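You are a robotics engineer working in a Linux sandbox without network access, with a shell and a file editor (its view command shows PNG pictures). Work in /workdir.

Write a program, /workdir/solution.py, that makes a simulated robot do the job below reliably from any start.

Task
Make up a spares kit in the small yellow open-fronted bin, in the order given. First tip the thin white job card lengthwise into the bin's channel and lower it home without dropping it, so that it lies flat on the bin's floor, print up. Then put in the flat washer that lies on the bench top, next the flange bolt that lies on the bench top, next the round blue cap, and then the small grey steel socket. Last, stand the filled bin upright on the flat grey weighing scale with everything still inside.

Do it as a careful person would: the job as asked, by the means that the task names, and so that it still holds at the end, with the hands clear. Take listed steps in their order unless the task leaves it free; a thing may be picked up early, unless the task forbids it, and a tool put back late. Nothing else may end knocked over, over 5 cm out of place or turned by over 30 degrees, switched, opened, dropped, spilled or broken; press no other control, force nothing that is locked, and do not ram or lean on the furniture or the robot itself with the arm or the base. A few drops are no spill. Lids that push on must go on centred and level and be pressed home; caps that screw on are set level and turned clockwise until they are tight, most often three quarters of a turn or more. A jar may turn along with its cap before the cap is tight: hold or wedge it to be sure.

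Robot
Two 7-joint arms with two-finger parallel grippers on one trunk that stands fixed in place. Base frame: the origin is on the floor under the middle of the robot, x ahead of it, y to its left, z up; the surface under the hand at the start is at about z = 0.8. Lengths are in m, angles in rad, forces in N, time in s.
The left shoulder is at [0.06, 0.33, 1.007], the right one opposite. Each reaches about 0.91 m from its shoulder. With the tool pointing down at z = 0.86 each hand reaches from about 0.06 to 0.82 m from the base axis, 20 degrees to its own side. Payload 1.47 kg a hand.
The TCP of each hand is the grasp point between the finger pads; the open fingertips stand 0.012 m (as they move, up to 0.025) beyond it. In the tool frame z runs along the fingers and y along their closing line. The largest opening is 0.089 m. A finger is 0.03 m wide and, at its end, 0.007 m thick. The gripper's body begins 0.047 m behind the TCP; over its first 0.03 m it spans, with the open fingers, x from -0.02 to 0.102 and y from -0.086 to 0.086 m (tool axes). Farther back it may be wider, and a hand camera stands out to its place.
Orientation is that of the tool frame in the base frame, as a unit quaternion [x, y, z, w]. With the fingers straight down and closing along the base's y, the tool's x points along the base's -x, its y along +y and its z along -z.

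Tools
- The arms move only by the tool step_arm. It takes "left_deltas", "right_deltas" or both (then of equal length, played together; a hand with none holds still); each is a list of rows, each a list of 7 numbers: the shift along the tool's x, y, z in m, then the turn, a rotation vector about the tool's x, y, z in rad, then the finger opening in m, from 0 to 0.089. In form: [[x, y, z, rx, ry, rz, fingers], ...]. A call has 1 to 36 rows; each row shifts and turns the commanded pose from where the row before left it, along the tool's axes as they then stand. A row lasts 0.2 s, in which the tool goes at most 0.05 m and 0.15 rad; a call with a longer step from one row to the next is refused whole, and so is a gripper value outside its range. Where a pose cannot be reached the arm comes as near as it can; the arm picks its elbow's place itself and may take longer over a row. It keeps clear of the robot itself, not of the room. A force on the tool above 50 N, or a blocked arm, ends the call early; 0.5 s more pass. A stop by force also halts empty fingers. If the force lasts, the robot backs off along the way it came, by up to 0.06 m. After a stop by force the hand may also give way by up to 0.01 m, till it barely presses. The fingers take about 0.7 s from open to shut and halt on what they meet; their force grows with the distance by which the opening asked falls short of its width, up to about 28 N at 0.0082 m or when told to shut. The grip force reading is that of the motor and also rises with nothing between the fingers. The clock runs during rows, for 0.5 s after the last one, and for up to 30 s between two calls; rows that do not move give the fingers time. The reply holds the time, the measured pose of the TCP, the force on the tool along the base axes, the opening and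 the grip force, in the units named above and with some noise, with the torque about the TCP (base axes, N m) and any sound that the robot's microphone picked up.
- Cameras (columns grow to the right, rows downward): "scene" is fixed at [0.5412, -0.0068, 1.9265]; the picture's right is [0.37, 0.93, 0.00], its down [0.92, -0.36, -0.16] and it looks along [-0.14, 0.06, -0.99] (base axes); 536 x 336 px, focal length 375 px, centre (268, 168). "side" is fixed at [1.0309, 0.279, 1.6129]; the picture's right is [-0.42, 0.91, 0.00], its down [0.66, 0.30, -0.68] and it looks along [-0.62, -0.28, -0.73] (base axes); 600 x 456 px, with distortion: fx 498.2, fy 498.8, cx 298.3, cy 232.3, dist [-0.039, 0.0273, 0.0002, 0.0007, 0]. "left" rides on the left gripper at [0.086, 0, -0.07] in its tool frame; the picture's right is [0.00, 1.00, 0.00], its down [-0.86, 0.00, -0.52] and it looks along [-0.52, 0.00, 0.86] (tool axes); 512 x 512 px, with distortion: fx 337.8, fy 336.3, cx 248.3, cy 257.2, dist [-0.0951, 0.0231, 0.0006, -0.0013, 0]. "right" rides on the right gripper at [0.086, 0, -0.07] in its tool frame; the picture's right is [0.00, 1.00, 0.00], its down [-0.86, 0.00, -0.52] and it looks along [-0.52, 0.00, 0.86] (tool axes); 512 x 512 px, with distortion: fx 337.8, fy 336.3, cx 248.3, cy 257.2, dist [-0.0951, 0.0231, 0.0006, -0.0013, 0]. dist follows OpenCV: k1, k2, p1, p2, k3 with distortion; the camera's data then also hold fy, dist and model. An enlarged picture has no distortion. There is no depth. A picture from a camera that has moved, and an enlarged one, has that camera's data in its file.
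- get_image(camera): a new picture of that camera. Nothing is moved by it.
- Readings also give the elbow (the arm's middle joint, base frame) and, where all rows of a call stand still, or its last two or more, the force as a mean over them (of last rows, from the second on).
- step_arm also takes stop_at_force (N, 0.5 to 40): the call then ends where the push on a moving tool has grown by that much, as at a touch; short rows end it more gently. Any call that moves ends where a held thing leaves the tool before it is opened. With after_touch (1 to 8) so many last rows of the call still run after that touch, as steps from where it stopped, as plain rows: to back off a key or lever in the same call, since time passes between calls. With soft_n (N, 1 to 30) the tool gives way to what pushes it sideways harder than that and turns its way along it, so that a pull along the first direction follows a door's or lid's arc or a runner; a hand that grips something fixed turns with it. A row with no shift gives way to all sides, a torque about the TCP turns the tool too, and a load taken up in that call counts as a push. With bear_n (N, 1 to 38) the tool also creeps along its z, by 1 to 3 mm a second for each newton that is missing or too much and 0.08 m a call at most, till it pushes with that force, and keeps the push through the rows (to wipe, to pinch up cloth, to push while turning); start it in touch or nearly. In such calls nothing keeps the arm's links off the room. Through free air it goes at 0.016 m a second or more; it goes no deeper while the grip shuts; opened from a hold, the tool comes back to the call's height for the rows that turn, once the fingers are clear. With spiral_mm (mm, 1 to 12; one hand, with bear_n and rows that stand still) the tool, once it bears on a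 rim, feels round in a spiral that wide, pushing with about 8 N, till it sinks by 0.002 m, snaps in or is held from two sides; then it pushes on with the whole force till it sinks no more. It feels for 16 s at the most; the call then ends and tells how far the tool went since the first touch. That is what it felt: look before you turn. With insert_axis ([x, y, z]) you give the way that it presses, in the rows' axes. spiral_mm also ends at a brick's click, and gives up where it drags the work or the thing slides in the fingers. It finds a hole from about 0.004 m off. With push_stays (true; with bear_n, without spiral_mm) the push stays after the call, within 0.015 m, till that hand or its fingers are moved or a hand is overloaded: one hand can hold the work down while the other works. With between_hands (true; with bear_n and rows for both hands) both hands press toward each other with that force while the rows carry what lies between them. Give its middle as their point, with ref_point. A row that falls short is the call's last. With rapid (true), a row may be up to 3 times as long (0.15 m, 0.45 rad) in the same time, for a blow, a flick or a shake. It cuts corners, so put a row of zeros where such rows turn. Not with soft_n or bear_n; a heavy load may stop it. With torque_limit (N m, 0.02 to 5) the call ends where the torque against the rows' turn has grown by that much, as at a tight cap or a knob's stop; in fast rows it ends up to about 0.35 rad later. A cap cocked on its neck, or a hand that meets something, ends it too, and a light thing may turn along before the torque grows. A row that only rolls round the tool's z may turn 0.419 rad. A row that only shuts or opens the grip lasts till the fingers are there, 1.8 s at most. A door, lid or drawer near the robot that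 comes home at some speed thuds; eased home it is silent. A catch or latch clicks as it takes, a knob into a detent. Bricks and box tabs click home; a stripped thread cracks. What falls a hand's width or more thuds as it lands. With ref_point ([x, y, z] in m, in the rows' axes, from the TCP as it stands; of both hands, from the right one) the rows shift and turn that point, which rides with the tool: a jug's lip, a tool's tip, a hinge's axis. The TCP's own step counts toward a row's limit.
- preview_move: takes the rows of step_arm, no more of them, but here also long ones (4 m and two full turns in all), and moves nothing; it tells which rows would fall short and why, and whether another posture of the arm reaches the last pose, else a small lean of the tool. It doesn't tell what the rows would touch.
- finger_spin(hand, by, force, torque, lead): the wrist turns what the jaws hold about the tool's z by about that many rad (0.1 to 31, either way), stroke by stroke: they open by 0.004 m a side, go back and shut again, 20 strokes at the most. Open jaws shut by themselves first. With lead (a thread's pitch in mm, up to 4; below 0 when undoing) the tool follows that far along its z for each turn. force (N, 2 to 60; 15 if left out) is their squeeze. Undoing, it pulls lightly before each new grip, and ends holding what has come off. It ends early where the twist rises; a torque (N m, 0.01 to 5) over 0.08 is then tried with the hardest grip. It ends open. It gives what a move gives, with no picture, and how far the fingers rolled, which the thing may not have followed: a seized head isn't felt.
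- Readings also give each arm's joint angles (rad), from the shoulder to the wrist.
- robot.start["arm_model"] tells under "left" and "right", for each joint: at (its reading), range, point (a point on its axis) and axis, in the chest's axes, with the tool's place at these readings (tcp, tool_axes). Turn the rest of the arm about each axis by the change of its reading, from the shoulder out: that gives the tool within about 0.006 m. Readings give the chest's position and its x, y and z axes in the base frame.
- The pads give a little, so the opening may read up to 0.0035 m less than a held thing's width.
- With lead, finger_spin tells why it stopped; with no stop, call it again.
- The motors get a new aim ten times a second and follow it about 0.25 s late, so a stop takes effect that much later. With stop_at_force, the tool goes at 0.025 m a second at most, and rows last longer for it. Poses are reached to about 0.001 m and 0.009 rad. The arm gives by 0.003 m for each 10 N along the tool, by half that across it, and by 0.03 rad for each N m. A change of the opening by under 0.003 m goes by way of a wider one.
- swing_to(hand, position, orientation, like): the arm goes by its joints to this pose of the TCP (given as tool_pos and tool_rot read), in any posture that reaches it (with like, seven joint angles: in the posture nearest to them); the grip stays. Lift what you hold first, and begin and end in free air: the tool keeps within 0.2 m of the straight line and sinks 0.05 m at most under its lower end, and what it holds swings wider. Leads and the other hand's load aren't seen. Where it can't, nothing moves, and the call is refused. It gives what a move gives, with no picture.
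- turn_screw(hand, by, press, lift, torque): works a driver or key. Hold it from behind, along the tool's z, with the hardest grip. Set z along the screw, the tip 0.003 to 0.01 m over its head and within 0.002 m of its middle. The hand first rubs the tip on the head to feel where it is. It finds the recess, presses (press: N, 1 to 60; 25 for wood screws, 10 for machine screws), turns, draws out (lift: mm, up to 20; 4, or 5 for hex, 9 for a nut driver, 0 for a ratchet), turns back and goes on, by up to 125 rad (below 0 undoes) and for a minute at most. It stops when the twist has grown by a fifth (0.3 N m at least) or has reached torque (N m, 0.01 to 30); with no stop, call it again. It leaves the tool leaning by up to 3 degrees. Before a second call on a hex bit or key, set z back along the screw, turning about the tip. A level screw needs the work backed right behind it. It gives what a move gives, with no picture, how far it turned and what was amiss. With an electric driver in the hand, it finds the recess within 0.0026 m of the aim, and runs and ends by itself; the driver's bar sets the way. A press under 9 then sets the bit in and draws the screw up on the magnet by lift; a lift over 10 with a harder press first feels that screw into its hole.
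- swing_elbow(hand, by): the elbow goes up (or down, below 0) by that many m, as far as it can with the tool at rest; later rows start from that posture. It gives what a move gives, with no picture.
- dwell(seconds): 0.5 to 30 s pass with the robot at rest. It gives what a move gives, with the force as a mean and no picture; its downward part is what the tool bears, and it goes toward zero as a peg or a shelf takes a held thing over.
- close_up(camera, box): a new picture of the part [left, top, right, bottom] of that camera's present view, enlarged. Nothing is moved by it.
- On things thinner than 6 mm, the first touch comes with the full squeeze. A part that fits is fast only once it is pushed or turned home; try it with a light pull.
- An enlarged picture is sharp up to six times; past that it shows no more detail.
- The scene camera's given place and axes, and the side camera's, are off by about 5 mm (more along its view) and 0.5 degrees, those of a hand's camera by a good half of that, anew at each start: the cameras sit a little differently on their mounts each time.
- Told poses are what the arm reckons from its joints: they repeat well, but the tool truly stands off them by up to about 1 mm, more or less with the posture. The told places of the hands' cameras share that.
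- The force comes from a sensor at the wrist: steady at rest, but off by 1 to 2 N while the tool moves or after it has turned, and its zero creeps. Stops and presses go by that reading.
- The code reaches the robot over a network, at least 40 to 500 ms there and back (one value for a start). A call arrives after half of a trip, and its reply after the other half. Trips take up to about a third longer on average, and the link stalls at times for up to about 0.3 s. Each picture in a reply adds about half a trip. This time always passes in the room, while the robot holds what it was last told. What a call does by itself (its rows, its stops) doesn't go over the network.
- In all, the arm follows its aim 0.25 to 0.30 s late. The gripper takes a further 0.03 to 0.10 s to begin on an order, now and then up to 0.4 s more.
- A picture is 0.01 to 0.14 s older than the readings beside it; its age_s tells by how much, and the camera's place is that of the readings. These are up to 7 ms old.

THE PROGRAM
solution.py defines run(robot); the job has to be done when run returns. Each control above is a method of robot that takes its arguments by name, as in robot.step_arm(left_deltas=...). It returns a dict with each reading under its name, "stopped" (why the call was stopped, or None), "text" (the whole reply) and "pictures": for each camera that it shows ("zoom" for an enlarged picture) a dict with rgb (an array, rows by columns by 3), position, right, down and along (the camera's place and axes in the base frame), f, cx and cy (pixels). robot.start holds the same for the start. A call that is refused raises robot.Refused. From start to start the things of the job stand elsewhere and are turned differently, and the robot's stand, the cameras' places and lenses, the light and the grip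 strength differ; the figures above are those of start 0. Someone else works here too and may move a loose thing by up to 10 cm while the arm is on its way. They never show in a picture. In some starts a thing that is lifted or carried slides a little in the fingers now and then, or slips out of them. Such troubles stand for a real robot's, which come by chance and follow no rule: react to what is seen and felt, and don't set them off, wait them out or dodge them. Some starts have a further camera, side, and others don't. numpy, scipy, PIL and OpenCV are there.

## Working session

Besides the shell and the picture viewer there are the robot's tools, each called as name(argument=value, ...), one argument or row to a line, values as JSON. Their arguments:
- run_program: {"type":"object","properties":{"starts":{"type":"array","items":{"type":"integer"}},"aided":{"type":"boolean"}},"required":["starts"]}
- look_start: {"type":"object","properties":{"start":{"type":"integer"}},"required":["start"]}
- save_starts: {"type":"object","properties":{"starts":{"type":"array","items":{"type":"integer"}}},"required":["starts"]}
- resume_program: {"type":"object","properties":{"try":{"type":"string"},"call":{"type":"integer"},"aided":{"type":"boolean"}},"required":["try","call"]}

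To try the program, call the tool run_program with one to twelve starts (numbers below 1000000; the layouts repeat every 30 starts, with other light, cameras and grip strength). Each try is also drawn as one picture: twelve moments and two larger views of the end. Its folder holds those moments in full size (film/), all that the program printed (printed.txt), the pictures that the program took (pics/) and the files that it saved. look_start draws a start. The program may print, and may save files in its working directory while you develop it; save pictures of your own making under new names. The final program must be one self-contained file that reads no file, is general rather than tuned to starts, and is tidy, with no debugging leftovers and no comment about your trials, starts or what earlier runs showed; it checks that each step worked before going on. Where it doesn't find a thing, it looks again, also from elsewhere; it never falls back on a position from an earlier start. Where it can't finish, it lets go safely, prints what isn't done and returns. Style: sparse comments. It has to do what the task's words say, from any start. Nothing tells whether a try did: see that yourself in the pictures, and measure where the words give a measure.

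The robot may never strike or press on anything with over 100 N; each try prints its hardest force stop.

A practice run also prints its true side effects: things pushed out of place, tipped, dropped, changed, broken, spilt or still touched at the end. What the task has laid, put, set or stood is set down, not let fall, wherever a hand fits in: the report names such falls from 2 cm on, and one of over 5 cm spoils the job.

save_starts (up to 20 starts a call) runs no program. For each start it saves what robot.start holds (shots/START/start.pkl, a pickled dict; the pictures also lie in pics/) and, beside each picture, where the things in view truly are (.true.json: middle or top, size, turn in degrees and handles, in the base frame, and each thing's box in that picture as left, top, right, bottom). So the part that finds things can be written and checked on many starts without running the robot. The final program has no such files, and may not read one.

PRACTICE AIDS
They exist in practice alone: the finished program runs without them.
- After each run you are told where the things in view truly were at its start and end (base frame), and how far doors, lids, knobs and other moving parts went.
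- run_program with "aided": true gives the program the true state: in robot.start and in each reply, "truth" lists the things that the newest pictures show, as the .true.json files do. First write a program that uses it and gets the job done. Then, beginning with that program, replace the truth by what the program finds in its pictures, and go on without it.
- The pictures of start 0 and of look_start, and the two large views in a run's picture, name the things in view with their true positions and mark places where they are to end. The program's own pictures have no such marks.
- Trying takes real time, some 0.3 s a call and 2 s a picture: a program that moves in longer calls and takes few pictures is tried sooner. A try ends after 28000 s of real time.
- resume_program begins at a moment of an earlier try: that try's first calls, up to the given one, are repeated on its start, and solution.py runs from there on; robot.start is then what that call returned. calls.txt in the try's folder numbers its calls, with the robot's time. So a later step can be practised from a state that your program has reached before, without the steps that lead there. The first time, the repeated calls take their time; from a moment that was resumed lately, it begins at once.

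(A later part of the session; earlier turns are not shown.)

```bash
cd /workdir && cat src/80_job.py
```

```text
# Camera places and directions from which each hand surveys its side of the bench.
SURVEY = {"right": [(0.47, 0.08, 1.22, -90), (0.45, -0.12, 1.24, -90), (0.42, -0.32, 1.24, -90),
                    (0.30, -0.2, 1.2, -20), (0.62, -0.1, 1.2, 180)],
          "left": [(0.45, 0.44, 1.22, 90), (0.66, 0.45, 1.2, 180), (0.64, 0.15, 1.2, 180),
                   (0.47, 0.22, 1.22, 90), (0.47, 0.0, 1.22, 90), (0.30, 0.25, 1.2, 20)]}
BEARINGS = np.arange(16) * np.pi / 8


class Job:
    def __init__(self, robot):
        readings = dict(robot.start)
        self.arms = [Arm(robot, readings, hand) for hand in HANDS]
        self.bench = Bench()
        self.active = self.view = self.before = None
        self.doubted = np.zeros(2)

    def park(self, arm):
        pos, rot = np.array([0.25, arm.side * 0.62, 1.12]), tool_frame(arm.side * 2.4)
        if not arm.is_at(pos, rot):
            arm.rise(CLEAR + 0.08)
            arm.travel(pos, rot, 1.1)

    def use(self, arm):
        """Only one hand is over the bench at a time."""
        if arm is not self.active:
            self.park(self.arms[1 - self.arms.index(arm)])
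            self.active = arm
        return arm

    def attempt(self, step, *arguments):
        reason = None
        for _ in range(8):
            try:
                if reason:
                    print(f"Trying again: {reason}.")
                    self.let_go()
                    self.search("bin", "scale")
                return step(*arguments)
            except Retry as trouble:
                reason = trouble
        raise Failed(reason)

    def let_go(self):
        """Put what the hand holds back where it was, or else straight down, and lift the hand clear."""
        arm = self.active
        if arm is None:
            return
        if arm.load:
            name, _, (pos, rot), pose = arm.load
            with contextlib.suppress(Retry):
                arm.travel(pos + UP * 0.03, rot)
            if arm.load:
                here, rot = arm.pose()
                arm.lower(np.r_[here[:2], pos[2] - 0.001], rot, 4.5, 0.002)
                arm.grip(min(arm.read("grip_width") + 0.016, OPEN), 2)
                self.bench.poses[name] = pose
        arm.rise()

    # Looking

    def sweep(self, offset):
        views = []
        for arm in self.arms[::-1]:
            self.use(arm).rise()
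            arm.grip(OPEN)
            for x, y, z, yaw in SURVEY[arm.hand]:
                rot = tool_frame(np.radians(yaw) + 6 * offset, 0.3)
                arm.travel(np.array([x, y + offset, z]) - rot @ CAMERA, rot, 1.05)
                views.append(arm.look())
        return views

    def search(self, *names):
        """Survey the bench, each time from other places, until all these things have a pose."""
        offsets = [0.0, 0.06, -0.06]
        while missing := [name for name in names if name not in self.bench.poses]:
            if not offsets:
                raise Failed("can't find the " + " or the ".join(missing))
            self.bench.survey(self.sweep(offsets.pop(0)), missing)

    def look_at(self, name, distance, arms=None, unlike=(), bias=0.0, pitch=0.2):
        """A picture of a thing from the handiest of the bearings round it, other than those of the views `unlike`."""
        pose, room = self.bench.poses[name], self.bench.room(without=[name])
        point, rot = at(pose, 0.0), tool_frame(pose[2] + BEARINGS, pitch)
        pos = point - rot @ (CAMERA + np.array([-0.35, 0.0, 0.94]) * distance)
        pos[:, 2] = np.maximum(pos[:, 2], BENCH + 0.125)
        sight = room(np.linspace(point, pos + rot @ CAMERA, 20)[1:]).min(0)
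        cost = bias + hand_crowding(room, pos, rot, OPEN) + 5 * ramp(sight, 0.015, -0.005)
        for view in unlike:
            cost += 3 * ramp(rot[:, :, 1] @ view.axes[:, 0], -0.2, 1.0)
        arms = arms or self.arms
        costs = [cost + arm.joints.strain(pos, rot) + arm.twist(pos, rot) + 1.5 * (arm is not self.active)
                 for arm in arms]
        a, i = np.unravel_index(np.argmin(costs), np.shape(costs))
        self.use(arms[a]).travel(pos[i], rot[i])
        self.view = arms[a].look()
        return self.view

    def locate(self, name, arms=None):
        """The thing's pose, once a new picture bears out the one before."""
        bench, views = self.bench, []
        distance = {"card": 0.27, "bin": 0.3, "scale": 0.36}.get(name, 0.21)
        for _ in range(6):
            self.search(name)
            last = bench.poses[name]
            views.append(self.look_at(name, distance, arms, views[-1:]))
            if bench.spot(name, views[-1:], last, 0.006 if name in PARTS else 0.025):
                return bench.poses[name]
            if not bench.spot(name, views[-1:], last):
                for _ in range(2):
                    views.append(self.look_at(name, 0.36, arms, views[-1:]))
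                if not bench.spot(name, views[-2:], last, 0.18):
                    del bench.poses[name]
                    if self.active.load:
                        raise Retry(f"the {name} is out of sight")
        raise Failed(f"can't tell where the {name} is")

    def confirm(self, arm, name):
        """A last look on the way down; a place that was doubted and then found right isn't doubted again."""
        pose = self.bench.poses[name]
        if np.linalg.norm(pose[:2] - self.doubted) < 0.004 or self.bench.still_there(name, arm.look()):
            return True
        self.doubted = pose[:2]
        return False

    def look_into_bin(self, arm, bias):
        """A slanting look, which keeps off glare: the hand, its bearing from the bin and the picture of the floor."""
        bench = self.bench
        for _ in range(3):
            view = self.look_at("bin", 0.27, [arm], bias=bias, pitch=-0.1)
            if bench.spot("bin", [view], bench.poses["bin"], 0.025):
                pose = bench.poses["bin"]
                return arm, yaw_and_lean(arm.pose()[1])[0] - pose[2], floor_picture(view, pose, bench.floor(pose))
            self.locate("bin")
        raise Retry("the bin's floor can't be seen")

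    # Reaching

    def descend(self, arm, name, pos, rot, opening, short=0.0):
        """Come down to a pose at a thing, ready to stop if something is in the way."""
        self.use(arm).rise(min(CLEAR, pos[2] + 0.1))
        if abs(arm.opening - opening) > 0.001:
            arm.grip(opening)
        arm.travel(pos + UP * max(BENCH + 0.125 - pos[2], 0.06), rot)
        if not self.confirm(arm, name):
            raise Retry(f"the {name} isn't where it was")
        if arm.lower(pos + UP * short, rot) > 0.003:
            raise Retry("something is in the hand's way")

    def hover(self, arm, aim, height):
        """Bring the load over the pose that `aim` gives for the bin, following the bin if it has been moved."""
        for _ in range(3):
            pos, rot = aim(self.bench.poses["bin"])
            arm.travel(pos + UP * height, rot, CLEAR + 0.01)
            if self.confirm(arm, "bin"):
                return pos, rot
            self.locate("bin", [arm])
        raise Retry("the bin isn't where it was")

    # The bin

    def carry_bin(self, goals, extra, height):
        """Carry the bin by a side wall to the best of these poses, keeping it as low as the way allows."""
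        bench = self.bench
        here, room = bench.poses["bin"], bench.room(without=["bin"])
        costs = carry_costs(room, self.arms, here, goals, height)
        arm, side, flip = way = min(costs, key=lambda k: (costs[k] + extra).min() + 0.5 * (k[0] is not self.active))
        goal = goals[(costs[way] + extra).argmin()]
        self.descend(arm, "bin", *wall_pose(here, side, flip, bench.floor(here)), 0.03)
        if not 0.002 < arm.grip(0.0, 2) < 0.008:
            arm.grip(0.03)
            raise Retry("the fingers missed the bin's wall")
        arm.take("bin", bench.take("bin"), BIN_PIECES.reshape(-1, 3) * 1.05 + UP * bench.floor(here))
        grasp, frame = arm.pose()
        points = (place(here, plate(BIN_HALF + 0.005, bench.floor(here) - 0.004)) - grasp) @ frame
        pos, rot = wall_pose(goal, side, flip, height)
        for lift in (0.01, 0.022, 0.033, 0.045, 0.07, 0.11):
            route = arm.route(pos + UP * 0.01, rot, grasp[2] + lift)
            if lift > height + 0.008 and min(room(points @ r.T + p).min() for p, r in route[:-1]) > 0.006:
                break
        arm.shift(UP * lift, 0.006)
        arm.travel(pos + UP * (lift - height), rot, grasp[2] + lift)
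        if height and not self.confirm(arm, "scale"):
            raise Retry("the scale isn't where it was")
        if arm.lower(pos + UP * 0.012, rot, 4.5, 0.004) or not arm.lower(pos - UP * 0.012, rot, 4.5, 0.002):
            raise Retry("the bin doesn't come down where it should")
        arm.grip(0.03, 2)
        bench.poses["bin"] = goal
        arm.rise(CLEAR + height)

    def make_way(self, need, now):
        """Leave the bin where it is if the step costs little there (`now`), else move it to where `need` is least."""
        bench = self.bench
        if now < 2.5:
            return False
        here, room = self.locate("bin"), bench.room(without=["bin"])
        steps = np.arange(-10, 11) * 0.03
        goals = here + np.array(list(itertools.product(steps, steps, wrap(np.arange(24) * np.pi / 12))))
        footprint = place(goals, plate(BIN_HALF + 0.005, 0.0))
        cost = (crowding(room(footprint).min(1) - 0.006) + 20 * ramp(footprint[..., 0].min(1) - bench.edge, 0.02, 0.0)
                + 3 * np.linalg.norm((goals - here)[:, :2], axis=1) + 0.15 * np.abs(goals[:, 2] - here[2]))
        for name in bench.poses.keys() - {"bin", "card"}:
            other = bench.poses[name]
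            served = [arm.joints.stretch(goals) + arm.joints.stretch(other) for arm in self.arms]
            cost += np.minimum(np.min(served, axis=0), 1.0)
            if name in PARTS:
                cost += 0.7 * ramp(np.linalg.norm(footprint[..., :2] - other[:2], axis=-1).min(1), 0.07, 0.02)
        keep = np.argsort(cost)[:1200]
        goals, left = goals[keep], need(goals[keep])
        cost = cost[keep] + np.where(left < now - 1.5, left, np.inf)
        keep = np.argsort(cost)[:150]
        goals, cost = goals[keep], cost[keep]
        if (cost + np.min(list(carry_costs(room, self.arms, here, goals, 0.0).values()), axis=0)).min() > now + 1:
            return False
        self.carry_bin(goals, cost, 0.0)
        self.locate("bin")
        return True

    def weigh(self):
        bench = self.bench
        scale = bench.poses["scale"] if bench.floor(bench.poses["bin"]) else self.locate("scale")
        # Turned like this, the bin keeps off the tare button, whichever end that is at.
        goals = scale + np.outer(np.radians([-13, 167, 90, 270]), UP)
        extra = np.array([0.0, 0.0, 3.0, 3.0])

        def need(bins):
            return np.min([arm.joints.strain(*wall_pose(bins, *grip))
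                           + (arm.joints.strain(*wall_pose(goals, *grip, SCALE_TOP)) + extra).min()
                           for arm in self.arms for grip in WALL_GRIPS], axis=0)

        if not self.make_way(need, need(bench.poses["bin"])):
            self.locate("bin")
        self.carry_bin(goals, extra + 0.1 * np.abs(wrap(goals[:, 2] - bench.poses["bin"][2])), SCALE_TOP)
        if bench.distance("scale", place(self.locate("bin"), rectangle(BIN_HALF))).max() > 0:
            raise Retry("the bin doesn't stand squarely on the scale")
        self.park(self.active)

    # The card

    def slide(self, arm, path, rot, opening, force):
        """Press down at the first pose and keep pressing along the others."""
        self.descend(arm, "card", path[0], rot[0], opening, 0.004)
        arm.lower(path[0] - UP * 0.004, rot[0], 2.0, 0.001)
        sunk = arm.pose()[0][2] - path[0][2]
        rows = arm.rows([(p + UP * sunk, r) for p, r in zip(path[1:], rot[1:])], 1.0, 1.0)
        arm.send(arm.still(4) + rows, bear_n=force)
        arm.shift(UP * 0.02, 0.005)
        arm.rise(BENCH + 0.125)

    def drag_card(self, card, goal):
        by = (goal - card) * [1, 1, 0]
        by /= np.ceil(np.linalg.norm(by) / DRAG_STROKE)
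        shares = np.linspace(-0.03, 0.97, int(np.linalg.norm(by) / 0.004) + 2)
        path = at(card, tip_reach(DRAG_OPENING)) + np.outer(shares, by)
        skews = np.arange(12) * np.pi / 6
        rots = tool_frame(np.arctan2(by[1], by[0]) + skews)
        ends = np.broadcast_to(path[[0, len(path) // 2, -1], None], (3, 12, 3))
        cost = hand_crowding(self.bench.room(without=["card"]), ends, rots, DRAG_OPENING).max(0) + np.abs(np.sin(skews))
        costs = [cost + arm.joints.path_strain(ends, rots) + (arm is not self.active) for arm in self.arms]
        a, i = np.unravel_index(np.argmin(costs), (2, 12))
        self.slide(self.arms[a], path, [rots[i]] * len(path), DRAG_OPENING, 9)
        self.bench.poses["card"] = card + 0.92 * by

    def turn_card(self, card, end, angle):
        sense = np.sign(angle)
        cards = np.array([turned(card, end, a) for a in np.linspace(-0.045 * sense, angle, int(abs(angle) / 0.03) + 4)])
        room, options = self.bench.room(without=["card"]), []
        for arm, flip in itertools.product(self.arms, (0, 1)):
            pos, rot = fence_pose(cards, end, sense, flip)
            cost = arm.joints.path_strain(pos, rot) + hand_crowding(room, pos, rot, FENCE_OPENING).max()
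            options.append((cost + (arm is not self.active), arm, pos, rot))
        _, arm, pos, rot = min(options, key=lambda o: o[0])
        self.slide(arm, pos, rot, FENCE_OPENING, 3)
        self.bench.poses["card"] = cards[-1]

    def card_to_edge(self):
        """Slide the card until its end stands out over the bench's edge; gives the hand that can take it."""
        for _ in range(20):
            card = self.locate("card")
            strains = [arm.joints.strain(*pinch_pose(card)) for arm in self.arms]
            if can_pinch(card, self.bench.edge) and min(strains) < 3:
                return self.arms[np.argmin(strains)]
            kind, *move = CardPlanner(self.bench, self.arms).next_move(card)
            (self.drag_card if kind == "drag" else self.turn_card)(card, *move)
        raise Failed("the card won't come to the bench's edge")

    def lay_card(self):
        """Take the card by its end and tip it into the bin, the far end on the floor and the near end on the lip."""
        bench = self.bench
        arm = self.card_to_edge()
        room = bench.room(without=["bin", "card"])

        def need(bins):
            pos, rot = laying_pose(bins, CARD_GRASP)
            ramps = [ramp_cost(room, a, bins, roll) for a in self.arms for roll in (1, -1)]
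            return arm.joints.strain(pos, rot) + hand_crowding(room, pos, rot, OPEN) + np.min(ramps, axis=0)

        self.make_way(need, need(bench.poses["bin"]))
        self.locate("bin", [arm])
        self.descend(arm, "card", *pinch_pose(bench.poses["card"]), OPEN)
        if abs(arm.grip(CARD_W - 0.01, 4) - CARD_W) > 0.004:
            arm.grip(OPEN)
            raise Retry("the fingers missed the card")
        arm.take("card", bench.take("card"), CARD_CORNERS[0] * 1.1)
        arm.shift(UP * 0.012, 0.004)
        pos, rot = arm.pose()
        arm.travel(np.array([bench.edge + 0.1, pos[1], CLEAR]), rot)
        grasp = measure_grasp(arm, CARD_GRASP)
        self.hover(arm, lambda pose: laying_pose(pose, grasp), 0.11)
        pos, rot = laying_pose(bench.poses["bin"], measure_grasp(arm, grasp))
        arm.move([(pos + UP * 0.1, rot)])
        if arm.lower(pos, rot, 3.0, 0.003) > 0.006:
            raise Retry("something is in the card's way")
        arm.grip(OPEN, 2)
        arm.shift(rz(bench.poses["bin"][2]) @ [0.0, -0.025, 0.01], 0.007)
        arm.rise()

    def card_in_bin(self):
        """The y of the card's far end in the bin and the card's tilt, or None if it isn't there."""
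        pose = self.locate("bin")

        def pieces(values):
            x, foot, yaw, tilt = values
            axes = rz(np.pi / 2 + yaw) @ turn([0.0, tilt, 0.0])
            return place(pose, (CARD_CORNERS - [CARD_L / 2, 0, 0]) @ axes.T + [x, foot, BIN_FLOOR])

        guesses = [(0, foot, 0, leaning_card(foot)) for foot in (CARD_FOOT - 0.02, CARD_FOOT, CARD_FOOT + 0.02)]
        fits = [fit_outline([self.view], paper, pieces, guess, (16, 8, 3), 5) for guess in guesses + [(0, 0.07, 0, 0)]]
        values, share = max(fits, key=lambda f: f[1])
        debug("card in bin", values, share)
        return (values[1], values[3]) if share > 0.6 else None

    def lower_card(self, foot, tilt):
        """Slip a fingertip under the card's raised end, push the card home and let the end down along the pad."""
        pose, room = self.bench.poses["bin"], self.bench.room(without=["bin"])
        steps = ramp_steps(1000 * (BIN_BACK - foot + CARD_L * np.cos(tilt)), 1000 * CARD_L * np.sin(tilt))
        arm, roll = min(itertools.product(self.arms, (1, -1)),
                        key=lambda w: ramp_cost(room, w[0], pose, w[1], steps) + 0.5 * (w[0] is not self.active))
        path = [ramp_pose(pose, *step, roll) for step in steps]
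        self.descend(arm, "bin", *path[0], RAMP_OPENING)
        arm.move(path[1:], 0.003, 0.04, stop_at_force=8.0)
        arm.shift(UP * 0.015, 0.003)
        arm.rise()

    def put_card(self):
        for _ in range(4):
            lie = None if "card" in self.bench.poses else self.card_in_bin()
            if lie is None:
                self.lay_card()
            elif lie[1] > 0.06:
                self.lower_card(*lie)
            elif print_contrast(floor_picture(self.view, self.bench.poses["bin"], 0.0)) < 0.06:
                raise Failed("the card lies print down")
            else:
                return
        raise Failed("the card doesn't lie flat in the bin")

    # The parts

    def grip_for(self, name):
        return LYING_SOCKET if name == "socket" and self.bench.socket_lies else GRIPS[name]

    def grasps(self, name, room, lean=0.0):
        """The poses for taking a part, and what each costs either hand."""
        grip = self.grip_for(name)
        pos, rot = pick_poses(grip, self.bench.poses[name], lean)
        crowd = hand_crowding(room, pos, rot, grip.width + GAPE)
        costs = np.array([arm.joints.strain(pos, rot) + crowd for arm in self.arms])
        if name == "washer":
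            costs = np.max([np.roll(costs, -i, axis=1) for i in range(3)], axis=0)
        return pos, rot, costs

    def pick_up(self, arm, name, pos, rot):
        grip, middle = self.grip_for(name), at(self.bench.poses[name], 0.0)
        low = grip.tips < 0.003
        for swing in (0.0, np.pi / 6):
            tcp, frame = middle + rz(swing) @ (pos - middle), rz(swing) @ rot
            self.descend(arm, name, tcp, frame, grip.width + GAPE, 0.004 * low)
            if low:
                arm.lower(tcp - UP * 0.006, frame, 2.0, 0.001)
            # A hold wider than the washer sits askew and wouldn't bear a firm squeeze: take it from further round.
            if name != "washer" or arm.nip(grip.width + 0.001) < grip.width + 0.001:
                break
            arm.grip(grip.width + GAPE)
        if low:
            arm.shift(UP * (grip.tips or 0.003))
        spare = arm.grip(grip.width - 0.009, 3) - grip.width
        debug(name, "held", float(arm.read("grip_width")))
        if not arm.holds() or not -0.004 < spare < (0.011 if name == "bolt" else 0.004):
            arm.grip(grip.width + GAPE)
            raise Retry(f"the fingers missed the {name}")
        arm.take(name, self.bench.take(name), np.vstack([rectangle(grip.half, z) for z in (0, SHAPES[name][1])]))
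        arm.shift(UP * 0.01, 0.004)

    def set_down(self, arm, pos, rot):
        """Lower the held part until it touches, and leave it there."""
        if arm.lower(pos + UP * 0.02, rot) > 0.003:
            raise Retry(f"something is in the {arm.load.name}'s way")
        if not arm.lower(pos - UP * 0.012, rot, 2.0, 0.0015):
            raise Retry(f"nothing is under the {arm.load.name}")
        debug(arm.load.name, "set at", arm.pose()[0][2] - pos[2])
        arm.shift(UP * 0.0007)
        arm.grip(arm.read("grip_width") + 0.008, 2)
        arm.shift(UP * 0.02, 0.006)
        arm.rise(BENCH + 0.125)

    def fetch(self, name):
        """Take a part that is awkward to reach with the tool leaning, and stand it somewhere handier."""
        bench, pose = self.bench, self.bench.poses[name]
        room, options = bench.room(without=[name]), []
        for lean in (-0.6, -0.4, -0.2, 0.0, 0.2, 0.4, 0.6):
            pos, rot, costs = self.grasps(name, room, lean)
            a, i = np.unravel_index(costs.argmin(), costs.shape)
            options.append((costs[a, i] + 3 * abs(lean), self.arms[a], pos[i], rot[i]))
        cost, arm, pos, rot = min(options, key=lambda o: o[0])
        if cost > 50:
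            raise Failed(f"the {name} is out of reach")
        self.pick_up(arm, name, pos, rot)
        pos, rot = np.r_[arm.pose()[0][:2], pos[2]], arm.pose()[1]
        shifts = np.array([(x, y, 0.0) for x in np.arange(-12, 13) * 0.02 for y in np.arange(-12, 13) * 0.02])
        spots = at(pose + shifts, 0.0)
        cost = (arm.joints.strain(pos + shifts, rot) + arm.joints.stretch(spots + 0.05 * unit(spots - arm.shoulder))
                + hand_crowding(room, pos + shifts, rot, OPEN) + 3 * crowding(room(spots) - 0.035)
                + 20 * ramp(spots[:, 0] - bench.edge, 0.08, 0.04) + 3 * np.linalg.norm(shifts, axis=1))
        shift = shifts[cost.argmin()]
        arm.travel(pos + shift + UP * 0.03, rot)
        self.set_down(arm, pos + shift, rot)
        bench.poses[name] = pose + shift

    def bring_together(self, name):
        """See to it that one hand can both take the part and reach into the bin."""
        bench, pose = self.bench, self.locate(name)
        grip = self.grip_for(name)

        def least(room, bins):
            picks, drops = self.grasps(name, room)[2], drop_costs(self.arms, grip, bins)
            return np.min([pick.min() + drop.min(0) for pick, drop in zip(picks, drops)], axis=0)

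        def need(bins):
            gap = np.array([bench.distance("bin", bench.poses[name], one) for one in bins])
            return least(bench.room(without=[name, "bin"]), bins) + 5 * ramp(gap, 0.075, 0.03)

        if min(arm.joints.strain(*pick_poses(grip, pose)).min() for arm in self.arms) > 4:
            self.fetch(name)
            self.locate(name)
        if self.make_way(need, least(bench.room(without=[name]), bench.poses["bin"])):
            self.locate(name)

    def carry_in(self, name):
        bench, grip, options = self.bench, self.grip_for(name), []
        pos, rot, picks = self.grasps(name, bench.room(without=[name]))
        for arm, pick, drop in zip(self.arms, picks, drop_costs(self.arms, grip, bench.poses["bin"])):
            flips = np.arange(2) if grip.ways == 2 else np.full(grip.ways, drop.argmin())
            cost = pick + drop[flips] + arm.twist(pos, rot) + (arm is not self.active)
            options.append((cost.min(), arm, cost.argmin(), flips[cost.argmin()]))
        cost, arm, i, flip = min(options, key=lambda o: o[0])
        if cost > 100:
            raise Retry(f"no hand reaches both the {name} and the bin")
        self.before = self.look_into_bin(arm, 3 * np.abs(np.cos(BEARINGS)))
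        self.pick_up(arm, name, pos[i], rot[i])
        self.set_down(arm, *self.hover(arm, lambda pose: drop_pose(grip, pose, flip), 0.095))

    def arrived(self):
        """Whether something new lies in the bin, seen from the same place as before the part was taken."""
        if self.before is None:
            return False
        arm, bearing, before = self.before
        after = self.look_into_bin(arm, 20 * np.abs(wrap(BEARINGS - bearing)))[2]
        debug("novelty", novelty(before, after))
        return novelty(before, after) > 0.0

    def put_part(self, name):
        if name in self.bench.poses or not self.arrived():
            self.bring_together(name)
            self.carry_in(name)
            if not self.arrived():
                raise Retry(f"the {name} can't be seen in the bin")
        self.before = None


def run(robot):
    job = Job(robot)
    steps = [("finding the things", job.search, *SIGHTING), ("laying the card in the bin", job.put_card),
             *((f"putting in the {name}", job.put_part, name) for name in PARTS),
             ("standing the bin on the scale", job.weigh)]
    try:
        while steps:
            job.attempt(*steps[0][1:])
            steps.pop(0)
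    except (Failed, robot.Refused) as trouble:
        print(f"Stopped: {trouble}. Not done: " + ", ".join(step[0] for step in steps) + ".")
        with contextlib.suppress(Retry, Failed, robot.Refused):
            job.let_go()
```

```bash
cd /workdir && cat src/10_geometry.py src/70_plan.py src/60_room.py
```

```text
"""Make up the spares kit in the yellow bin and stand the bin on the scale."""
import collections
import contextlib
import itertools

import cv2
import numpy as np
from scipy import ndimage
from scipy.optimize import least_squares
from scipy.spatial.transform import Rotation

UP = np.array([0.0, 0.0, 1.0])
DOWN = np.diag([-1.0, 1.0, -1.0])
BENCH = 0.8
CLEAR = BENCH + 0.16
OPEN = 0.089
HANDS = ("left", "right")
CAMERA = np.array([0.086, 0.0, -0.07])

CARD_L, CARD_W = 0.127, 0.076
# The bin's own y runs from its open front to its back wall.
BIN_HALF = np.array([0.0485, 0.0805])
BIN_FRONT, BIN_BACK = -0.075, 0.0765
BIN_FLOOR, BIN_LIP, BIN_RIM = 0.004, 0.036, 0.075
SCALE_HALF, SCALE_TOP = np.array([0.085, 0.110]), 0.018


class Failed(Exception):
    """A step of the job can't be done."""


class Retry(Exception):
    """This attempt at a step went wrong, but another may work."""


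# What a hand holds: its outline in the tool frame, and the tool's pose and its own when it was taken.
Load = collections.namedtuple("Load", "name outline origin pose")


def unit(v):
    v = np.asarray(v, float)
    return v / np.linalg.norm(v, axis=-1, keepdims=True)


def wrap(angle, period=2 * np.pi):
    return (angle + period / 2) % period - period / 2


def turn(rotvec):
    return Rotation.from_rotvec(rotvec).as_matrix()


def rotvec(matrix):
    return Rotation.from_matrix(matrix).as_rotvec()


def rz(angle):
    c, s, zero = np.cos(angle), np.sin(angle), np.zeros_like(angle, float)
    return np.stack([c, -s, zero, s, c, zero, zero, zero, zero + 1], -1).reshape(*np.shape(angle), 3, 3)


def ramp(value, low, high):
    return np.clip((value - low) / (high - low), 0, 1).astype(np.float32)


def at(xy, height):
    """The point at this height over the bench."""
    return np.asarray(xy)[..., [0, 1, 1]] * [1, 1, 0] + UP * (BENCH + height)


def place(pose, points):
    """Points of a thing at a pose (x, y, yaw), given in its own frame; one pose, or one point, or many of both."""
    pose, points = np.asarray(pose, float), np.asarray(points, float)
    origin = at(pose, 0.0).reshape(*pose.shape[:-1], *[1] * (points.ndim - 1), 3)
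    return points @ np.swapaxes(rz(pose[..., 2]), -1, -2) + origin


def tool_frame(yaw, pitch=0.0):
    """Fingers down, the camera looking towards yaw; pitch swings the tips back under the camera."""
    return rz(yaw) @ turn([0.0, pitch, 0.0]) @ DOWN


def yaw_and_lean(rot):
    axis = np.cross(-UP, rot[:, 2])
    lean = axis / np.sinc(np.arccos(np.clip(-rot[2, 2], -1, 1)) / np.pi)
    upright = turn(-lean) @ rot
    return np.arctan2(-upright[1, 0], -upright[0, 0]), lean


def tip_reach(opening):
    """How far the fingertips stand beyond the TCP."""
    return float(np.interp(opening, [0, 0.015, 0.03, 0.045, 0.06, 0.07, 0.08, 0.089],
                           [0.0243, 0.0252, 0.0251, 0.0238, 0.0211, 0.0188, 0.0159, 0.0123]))


def hand_points(opening):
    """Points over the underside of the hand, in the tool frame."""
    tip, half = tip_reach(opening), opening / 2
    finger = [(0, 0), (0.007, 0), (0.013, 0.008), (0.02, 0.036), (0.033, 0.046), (0.046, 0.054)]
    points = [(x, side * (half + y), tip - z)
              for x in (-0.015, -0.005, 0.005, 0.015) for side in (-1, 1) for y, z in finger]
    points += [(x, y, -0.047) for x in (-0.022, 0.022) for y in (-0.05, -0.025, 0, 0.025, 0.05)]
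    points += [(x, y, -0.05) for x in (0.05, 0.075, 0.102) for y in (-0.022, 0, 0.022)]
    points += [(-0.062, y, -0.075) for y in (-0.025, 0, 0.025)]
    points += [(0.06 * np.cos(a), 0.06 * np.sin(a), z) for a in np.arange(8) * np.pi / 4 for z in (-0.11, -0.17)]
    return np.array(points)


OVERHANG = 0.035
DRAG_OPENING, DRAG_STROKE = 0.03, 0.125
FENCE_OPENING, FENCE_PIVOT, FENCE_TURN = 0.043, 0.095, np.radians(48)
RAMP_OPENING = 0.07
CARD_FOOT = 0.018


def pinch_pose(card):
    """The tool across the card's near end, with the card pointing away from the camera."""
    ahead = np.concatenate([card[..., :2], wrap(card[..., 2:], np.pi)], -1)
    return place(ahead, [-CARD_L / 2 - 0.001, 0.0, 0.009]), tool_frame(ahead[..., 2])


def can_pinch(card, edge):
    pos, rot = pinch_pose(card)
    tips = rectangle((0.015, OPEN / 2 + 0.007)) @ rot.T + pos
    return tips[:, 0].max() < edge - 0.003 and card[0] > edge + 0.012


def turned(card, end, angle):
    """The card after it has swung round a pivot beyond one of its ends."""
    pivot = np.array([end * FENCE_PIVOT, 0.0, 0.0])
    return np.concatenate([place(card, pivot - rz(angle) @ pivot)[..., :2], card[..., 2:] + angle], -1)


def fence_pose(card, end, sense, flip=0):
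    """The sides of both fingers against the card's long edge, away from the pivot."""
    pos = place(card, [-end * 0.033, end * sense * (CARD_W / 2 + 0.015), tip_reach(FENCE_OPENING)])
    return pos, tool_frame(card[..., 2] + np.pi / 2 + flip * np.pi)


class CardPlanner:
    """Chooses drags and turns that bring the card end-on over the bench's edge."""

    def __init__(self, bench, arms):
        self.edge, self.arms, self.room = bench.edge, arms, bench.room(without=["card"])
        self.points = plate((CARD_L / 2, CARD_W / 2), 0.0)

    def lying(self, cards):
        return crowding(self.room(place(cards, self.points)).min(-1)) + 50 * ramp(cards[..., 0] - self.edge, 0.026, 0.0)

    def stretch(self, path):
        return np.min([arm.joints.stretch(path).max(0) for arm in self.arms], axis=0)

    def drag_cost(self, start, end):
        length = np.linalg.norm((end - start)[..., :2], axis=-1)
        path = np.linspace(*np.broadcast_arrays(start, end), 9)
        effort = 0.6 + 6 * length + self.lying(path[1:]).mean(0) * (0.5 + 10 * length) + self.stretch(path)
        return np.where(length > 0.004, effort, 0.0)

    def turn_cost(self, cards, end, angle):
        path = np.array([turned(cards, end, angle * t) for t in np.linspace(0, 1, 5)])
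        poses = [fence_pose(path, end, np.sign(angle), flip) for flip in (0, 1)]
        hand = np.min([hand_crowding(self.room, *pose, FENCE_OPENING).max(0) for pose in poses], axis=0)
        pos = poses[0][0]
        return (1.2 + abs(angle) + 2 * self.lying(path[1:]).mean(0) + hand + self.stretch(pos)
                + 50 * ramp(pos[..., 0].min(0) - self.edge, 0.04, 0.02))

    def next_move(self, card):
        """("drag", pose) or ("turn", end, angle): the first move of the best plan."""
        slant = wrap(card[2], np.pi)
        ways = rz(np.arange(8) * np.pi / 4)[:, :, 0]
        staged = card + np.vstack([np.zeros(3), *(ways * length for length in (0.03, 0.07, 0.12))])
        staging = self.drag_cost(card, staged)
        turnings = [[]] if abs(slant) < np.radians(11) else [
            [(end, angle / count) for end in ends]
            for angle in (-slant, np.copysign(np.pi, slant) - slant) for count in (1, 2, 3)
            if FENCE_TURN / 3 * (count - 1) <= abs(angle) / count <= FENCE_TURN
            for ends in itertools.product((1, -1), repeat=count)]
        goals = np.zeros((41, 3)) + [self.edge + CARD_L / 2 - OVERHANG, card[1], 0.0]
        goals[:, 1] += 0.02 * np.arange(-20, 21)
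        goals[:, 2] = card[2] + sum(angle for _, angle in turnings[0])
        pos, rot = pinch_pose(goals)
        pinching = np.min([arm.joints.strain(pos, rot) for arm in self.arms], axis=0)
        pinching += hand_crowding(self.room, pos, rot, OPEN) + self.lying(goals)
        keep = np.argsort(pinching + 6 * np.abs(goals[:, 1] - card[1]))[:16]
        goals, pinching = goals[keep], pinching[keep]
        best = (np.inf, None)
        for turning in turnings:
            cards, cost = staged, staging.copy()
            for end, angle in turning:
                cost += self.turn_cost(cards, end, angle)
                cards = turned(cards, end, angle)
            goals[:, 2] = cards[0, 2]
            cards, ends = np.broadcast_arrays(cards[:, None], goals)
            corners = np.concatenate([cards[..., :1], ends[..., 1:]], -1)
            for via in (cards, corners):
                total = cost[:, None] + self.drag_cost(cards, via) + self.drag_cost(via, ends) + pinching
                i, j = np.unravel_index(total.argmin(), total.shape)
                if total[i, j] < best[0]:
                    stop = staged[i] if i else via[i, j] if np.abs(via[i, j] - card).max() > 0.004 else ends[i, j]
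                    best = total[i, j], ("turn", *turning[0]) if turning and not i else ("drag", stop.copy())
        return best[1]


def ramp_pose(bins, back, height, slope, reach, roll):
    """The lower pad as a ramp in the bin's channel, its point `reach` from the tip
    lying `back` short of the back wall and `height` over the floor. Lengths in mm, slope in degrees."""
    slope = np.radians(slope)
    along, normal = np.array([0, np.cos(slope), -np.sin(slope)]), np.array([0, np.sin(slope), np.cos(slope)])
    contact = np.array([0.0, BIN_BACK - back / 1000, BIN_FLOOR + height / 1000])
    tcp = contact - along * (tip_reach(RAMP_OPENING) - reach / 1000) + normal * RAMP_OPENING / 2
    return place(bins, tcp), rz(bins[..., 2]) @ np.array([np.cross(roll * normal, along), roll * normal, along]).T


def ramp_steps(back, height):
    """From behind the raised end of the card, in under it, home, and down."""
    steps = [(back + 16, height - 1, 42, 15), (back, height - 1, 42, 15), (back - 10, 53, 42, 15)]
    for tilt, slope, reach in ((23.5, 42, 15), (22, 55, 18), (16, 68, 20), (10, 76, 18), (5, 80, 8.5)):
        steps.append((1000 * CARD_L * np.cos(np.radians(tilt)), 1000 * CARD_L * np.sin(np.radians(tilt)), slope, reach))
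    return steps + [(130.5, 11, 80, 8.5)]


def ramp_cost(room, arm, bins, roll, steps=ramp_steps(179, 41)):
    pos, rot = map(np.array, zip(*(ramp_pose(bins, *steps[i], roll) for i in (0, 0, 3, -1, -1))))
    pos[[0, -1], ..., 2] = CLEAR
    return arm.joints.path_strain(pos, rot) + hand_crowding(room, pos[1:-1], rot[1:-1], RAMP_OPENING).max(0)


def leaning_card(foot):
    """The tilt of a card that rests on the lip with its far end on the floor at y = foot."""
    return np.arctan2(BIN_LIP - BIN_FLOOR, foot - BIN_FRONT)


def laying_pose(bins, grasp):
    """The tool pose that lays the card on the lip, given the card's place and axes in the tool frame."""
    axes = rz(np.pi / 2) @ turn([0.0, leaning_card(CARD_FOOT) + 0.012, 0.0])
    middle = np.array([0.0, CARD_FOOT, BIN_FLOOR + 0.001]) - axes[:, 0] * CARD_L / 2
    rot = axes @ grasp[1].T
    return place(bins, middle - rot @ grasp[0]), rz(bins[..., 2]) @ rot


CARD_GRASP = np.array([-CARD_L / 2 - 0.001, 0.0, 0.009]), DOWN.T
WALL_GRIPS = list(itertools.product((1, -1), (0, 1)))


def measure_grasp(arm, grasp):
    """The held card's place and axes in the tool frame, from a new picture."""
    view, (pos, rot) = arm.look(past_load=False), arm.pose()

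    def pieces(values):
        return (CARD_CORNERS @ (grasp[1] @ turn(values[3:])).T + grasp[0] + values[:3]) @ rot.T + pos

    values, share = fit_outline([view], paper, pieces, np.zeros(6), (40, 20, 10, 5, 3), 60)
    if share < 0.6:
        raise Retry("the card isn't held as it should be")
    return grasp[0] + values[:3], grasp[1] @ turn(values[3:])


def wall_pose(bins, side, flip, height=0.0):
    """The tool astride the middle of a side wall."""
    return place(bins, [side * 0.0465, 0.0, 0.072 + height]), tool_frame(bins[..., 2] + np.pi / 2 + flip * np.pi)


def carry_costs(room, arms, here, goals, height):
    """The cost of each way to hold the bin, for each goal."""
    costs = {}
    for arm, (side, flip) in itertools.product(arms, WALL_GRIPS):
        ends = wall_pose(here, side, flip), wall_pose(goals, side, flip, height)
        costs[arm, side, flip] = sum(arm.joints.strain(*end) + hand_crowding(room, *end, 0.03) for end in ends)
    return costs


# A part's width, the fingertips' height over its base, the grip's place along it,
# the number of directions it can be taken from, half its size, and its place in the bin.
Grip = collections.namedtuple("Grip", "width tips along ways half spot")
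GRIPS = {"washer": Grip(0.027, 0.0, 0.0, 24, (0.016, 0.016), (-0.020, -0.035)),
         "bolt": Grip(0.010, 0.0015, -0.008, 2, (0.03, 0.012), (0.005, 0.016)),
         "cap": Grip(0.028, 0.004, 0.0, 24, (0.016, 0.016), (0.020, -0.034)),
         "socket": Grip(0.0185, 0.014, 0.0, 24, (0.012, 0.012), (-0.021, -0.003))}
LYING_SOCKET = Grip(0.0185, 0.0025, 0.0, 2, (0.017, 0.012), (-0.021, -0.003))
GAPE = 0.015


def pick_poses(grip, pose, lean=0.0):
    """All the ways to take a part with the tool leaning that much about the closing line."""
    rot = tool_frame(pose[2] + np.arange(grip.ways) * 2 * np.pi / grip.ways, lean)
    contact = np.array([-0.011 * np.sign(lean), 0.0, tip_reach(grip.width)])
    return place(pose, [grip.along, 0.0, grip.tips + 0.004 * abs(lean)]) - rot @ contact, rot


def drop_pose(grip, bins, flip):
    height = BIN_FLOOR + grip.tips + tip_reach(grip.width)
    return place(bins, [*grip.spot, height]), tool_frame(bins[..., 2] + flip * np.pi)


def drop_costs(arms, grip, bins):
    """For each hand, the strain of either way round in the bin."""
    return np.array([[arm.joints.strain(*drop_pose(grip, bins, flip)) for flip in (0, 1)] for arm in arms])


PARTS = ("washer", "bolt", "cap", "socket")
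# The least score that counts as a sighting, in the order in which things are best looked for.
SIGHTING = {"bin": 0.6, "scale": 0.4, "card": 0.5, "cap": 0.5, "washer": 0.5, "bolt": 0.6, "socket": 0.48}


class Bench:
    """Where things are on the bench. A thing in a hand or in the bin has no pose."""
    LEVELS = np.array([0, 4, 8, 12, 16, 21, 28, 36, 46, 56, 66, 75, 85, 100, 125, 150, 175, 205]) / 1000

    def __init__(self):
        self.grid = Grid((0.05, -0.8), (1.0, 0.9), 0.002)
        self.cells = self.grid.centres()
        self.edge, self.poses, self.clutter = None, {}, np.zeros(self.grid.shape, np.float32)
        self.handled, self.socket_lies = set(), False

    def survey(self, views, names):
        """Find these things, and how high everything else stands."""
        if self.edge is None:
            calibrate(views, find_edge(views))
            self.edge = find_edge(views)
        heights = clutter_heights(views, self.grid) * (self.cells[..., 0] > self.edge + 0.01)
        for name in sorted(names, key=list(SIGHTING).index):
            if name in PARTS:
                self.clutter = self.large_patches(heights)
            self.socket_lies &= name != "socket"
            if not self.spot(name, views) and name == "socket" and name in self.handled:
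                self.socket_lies = True
                self.spot(name, views)
        self.clutter = self.large_patches(heights)

    def take(self, name):
        self.handled.add(name)
        return self.poses.pop(name)

    def large_patches(self, heights):
        for name in self.poses:
            heights = heights * (self.distance(name, self.cells) > 0.006)
        patches, _ = ndimage.label(cv2.morphologyEx(np.uint8(heights > 0), cv2.MORPH_OPEN, disc(3)))
        large = (np.bincount(patches.ravel()) * self.grid.cell ** 2 > 0.0009)[patches] & (patches > 0)
        return cv2.dilate(cv2.morphologyEx(heights * large, cv2.MORPH_CLOSE, disc(5)), disc(1))

    def distance(self, name, xy, pose=None):
        pose = self.poses[name] if pose is None else pose
        return SHAPES[name][0]((xy[..., :2] - pose[:2]) @ rz(pose[2])[:2, :2])

    def floor(self, xy):
        """The height of what a thing would rest on there."""
        return SCALE_TOP if "scale" in self.poses and self.distance("scale", xy) < 0 else 0.0

    def match(self, name, views, around=None, reach=0.125):
        """The thing's likeliest pose in the views, anywhere or around a point, and how like it that is."""
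        cell = {"card": 0.003, "bin": 0.003, "scale": 0.002, "bolt": 0.002}.get(name, 0.001)
        margin = 0.15 if name not in PARTS else 0.045
        if around is None:
            grid, floor = Grid((self.edge - 0.06, -0.62), (self.edge + 0.52, 0.8), cell), 0.0
        else:
            grid = Grid(around[:2] - reach - margin, around[:2] + reach + margin, cell * (0.6 if name in PARTS else 1))
            floor = self.floor(around)
        cells = grid.centres()
        allowed = np.float32(cells[..., 0] > self.edge)
        if around is not None:
            allowed *= np.linalg.norm(cells - around[:2], axis=-1) < reach
        if name == "bin":
            return find_bin(views, grid, allowed, self.poses.get(name), floor)
        if name == "scale":
            return find_scale(views, grid, allowed)
        for other in self.poses.keys() - {name, "card"}:
            allowed *= self.distance(other, cells) > 0.003
        if name == "card":
            return find_card(views, grid, allowed, self.edge)
        clear = cv2.distanceTransform(np.uint8(self.clutter < 0.015), cv2.DIST_L2, 5) * self.grid.cell
        allowed *= 0.5 + 0.5 * ramp(self.grid.lookup(clear, cells), 0.015, 0.045)
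        if name == "bolt":
            return find_bolt(views, grid, allowed, floor)
        if name == "socket" and self.socket_lies:
            return find_lying_socket(views, grid, allowed, floor)
        return find_round(name, views, grid, allowed, floor)

    def spot(self, name, views, *where):
        pose, score = self.match(name, views, *where)
        debug("spot", name, where, pose, score)
        if score > SIGHTING[name]:
            self.poses[name] = pose
        return score > SIGHTING[name]

    def still_there(self, name, view):
        """Whether a picture from close by, which may show only a part of the thing, agrees with its pose."""
        last = self.poses[name]
        if name == "bin":
            pose, score = fit_bin([view], last, self.floor(last), (16, 8, 3))
        elif name == "card":
            pose, score = fit_card([view], last)
        elif name == "scale":
            pose, score = last, visible_scale(view, last)
        else:
            pose, score = self.match(name, [view], last, 0.006)
        debug("still", name, (), pose, score)
        return score > 0.7 * SIGHTING[name] and np.linalg.norm((pose - last)[:2]) < 0.006

    def room(self, without=()):
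        """A function from points to their level distance from whatever reaches up to them."""
        heights = self.clutter.copy()
        for name in self.poses.keys() - set(without):
            heights = np.maximum(heights, SHAPES[name][1] * (self.distance(name, self.cells) < 0))
        layers = []
        for level in self.LEVELS:
            solid = np.uint8(heights > level + 1e-4)
            inside, outside = (cv2.distanceTransform(mask, cv2.DIST_L2, 5) for mask in (solid, 1 - solid))
            layers.append(np.clip((outside - inside - 0.5) * self.grid.cell, -0.03, 0.05))
        layers = np.stack(layers, -1)

        def gap(points):
            level = np.searchsorted(self.LEVELS, points[..., 2] - BENCH - 0.002) - 1
            i = np.clip(np.rint(self.grid.index(points)).astype(int), 0, np.array(self.grid.shape) - 1)
            return layers[i[..., 0], i[..., 1], np.maximum(level, 0)]

        return gap


def crowding(gap):
    """The cost of passing this close to something."""
    return np.interp(gap, [-0.03, -0.002, 0.003, 0.008, 0.02], [60, 20, 4, 0.8, 0])


def hand_crowding(room, pos, rot, opening):
    return crowding(room(hand_points(opening) @ np.swapaxes(rot, -1, -2) + pos[..., None, :]).min(-1))


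def plate(half, height, spacing=0.019):
    """Points all over a rectangle."""
    xs, ys = (np.linspace(-h, h, int(2 * h / spacing) + 2) for h in half)
    return np.array([(x, y, height) for x in xs for y in ys])
```

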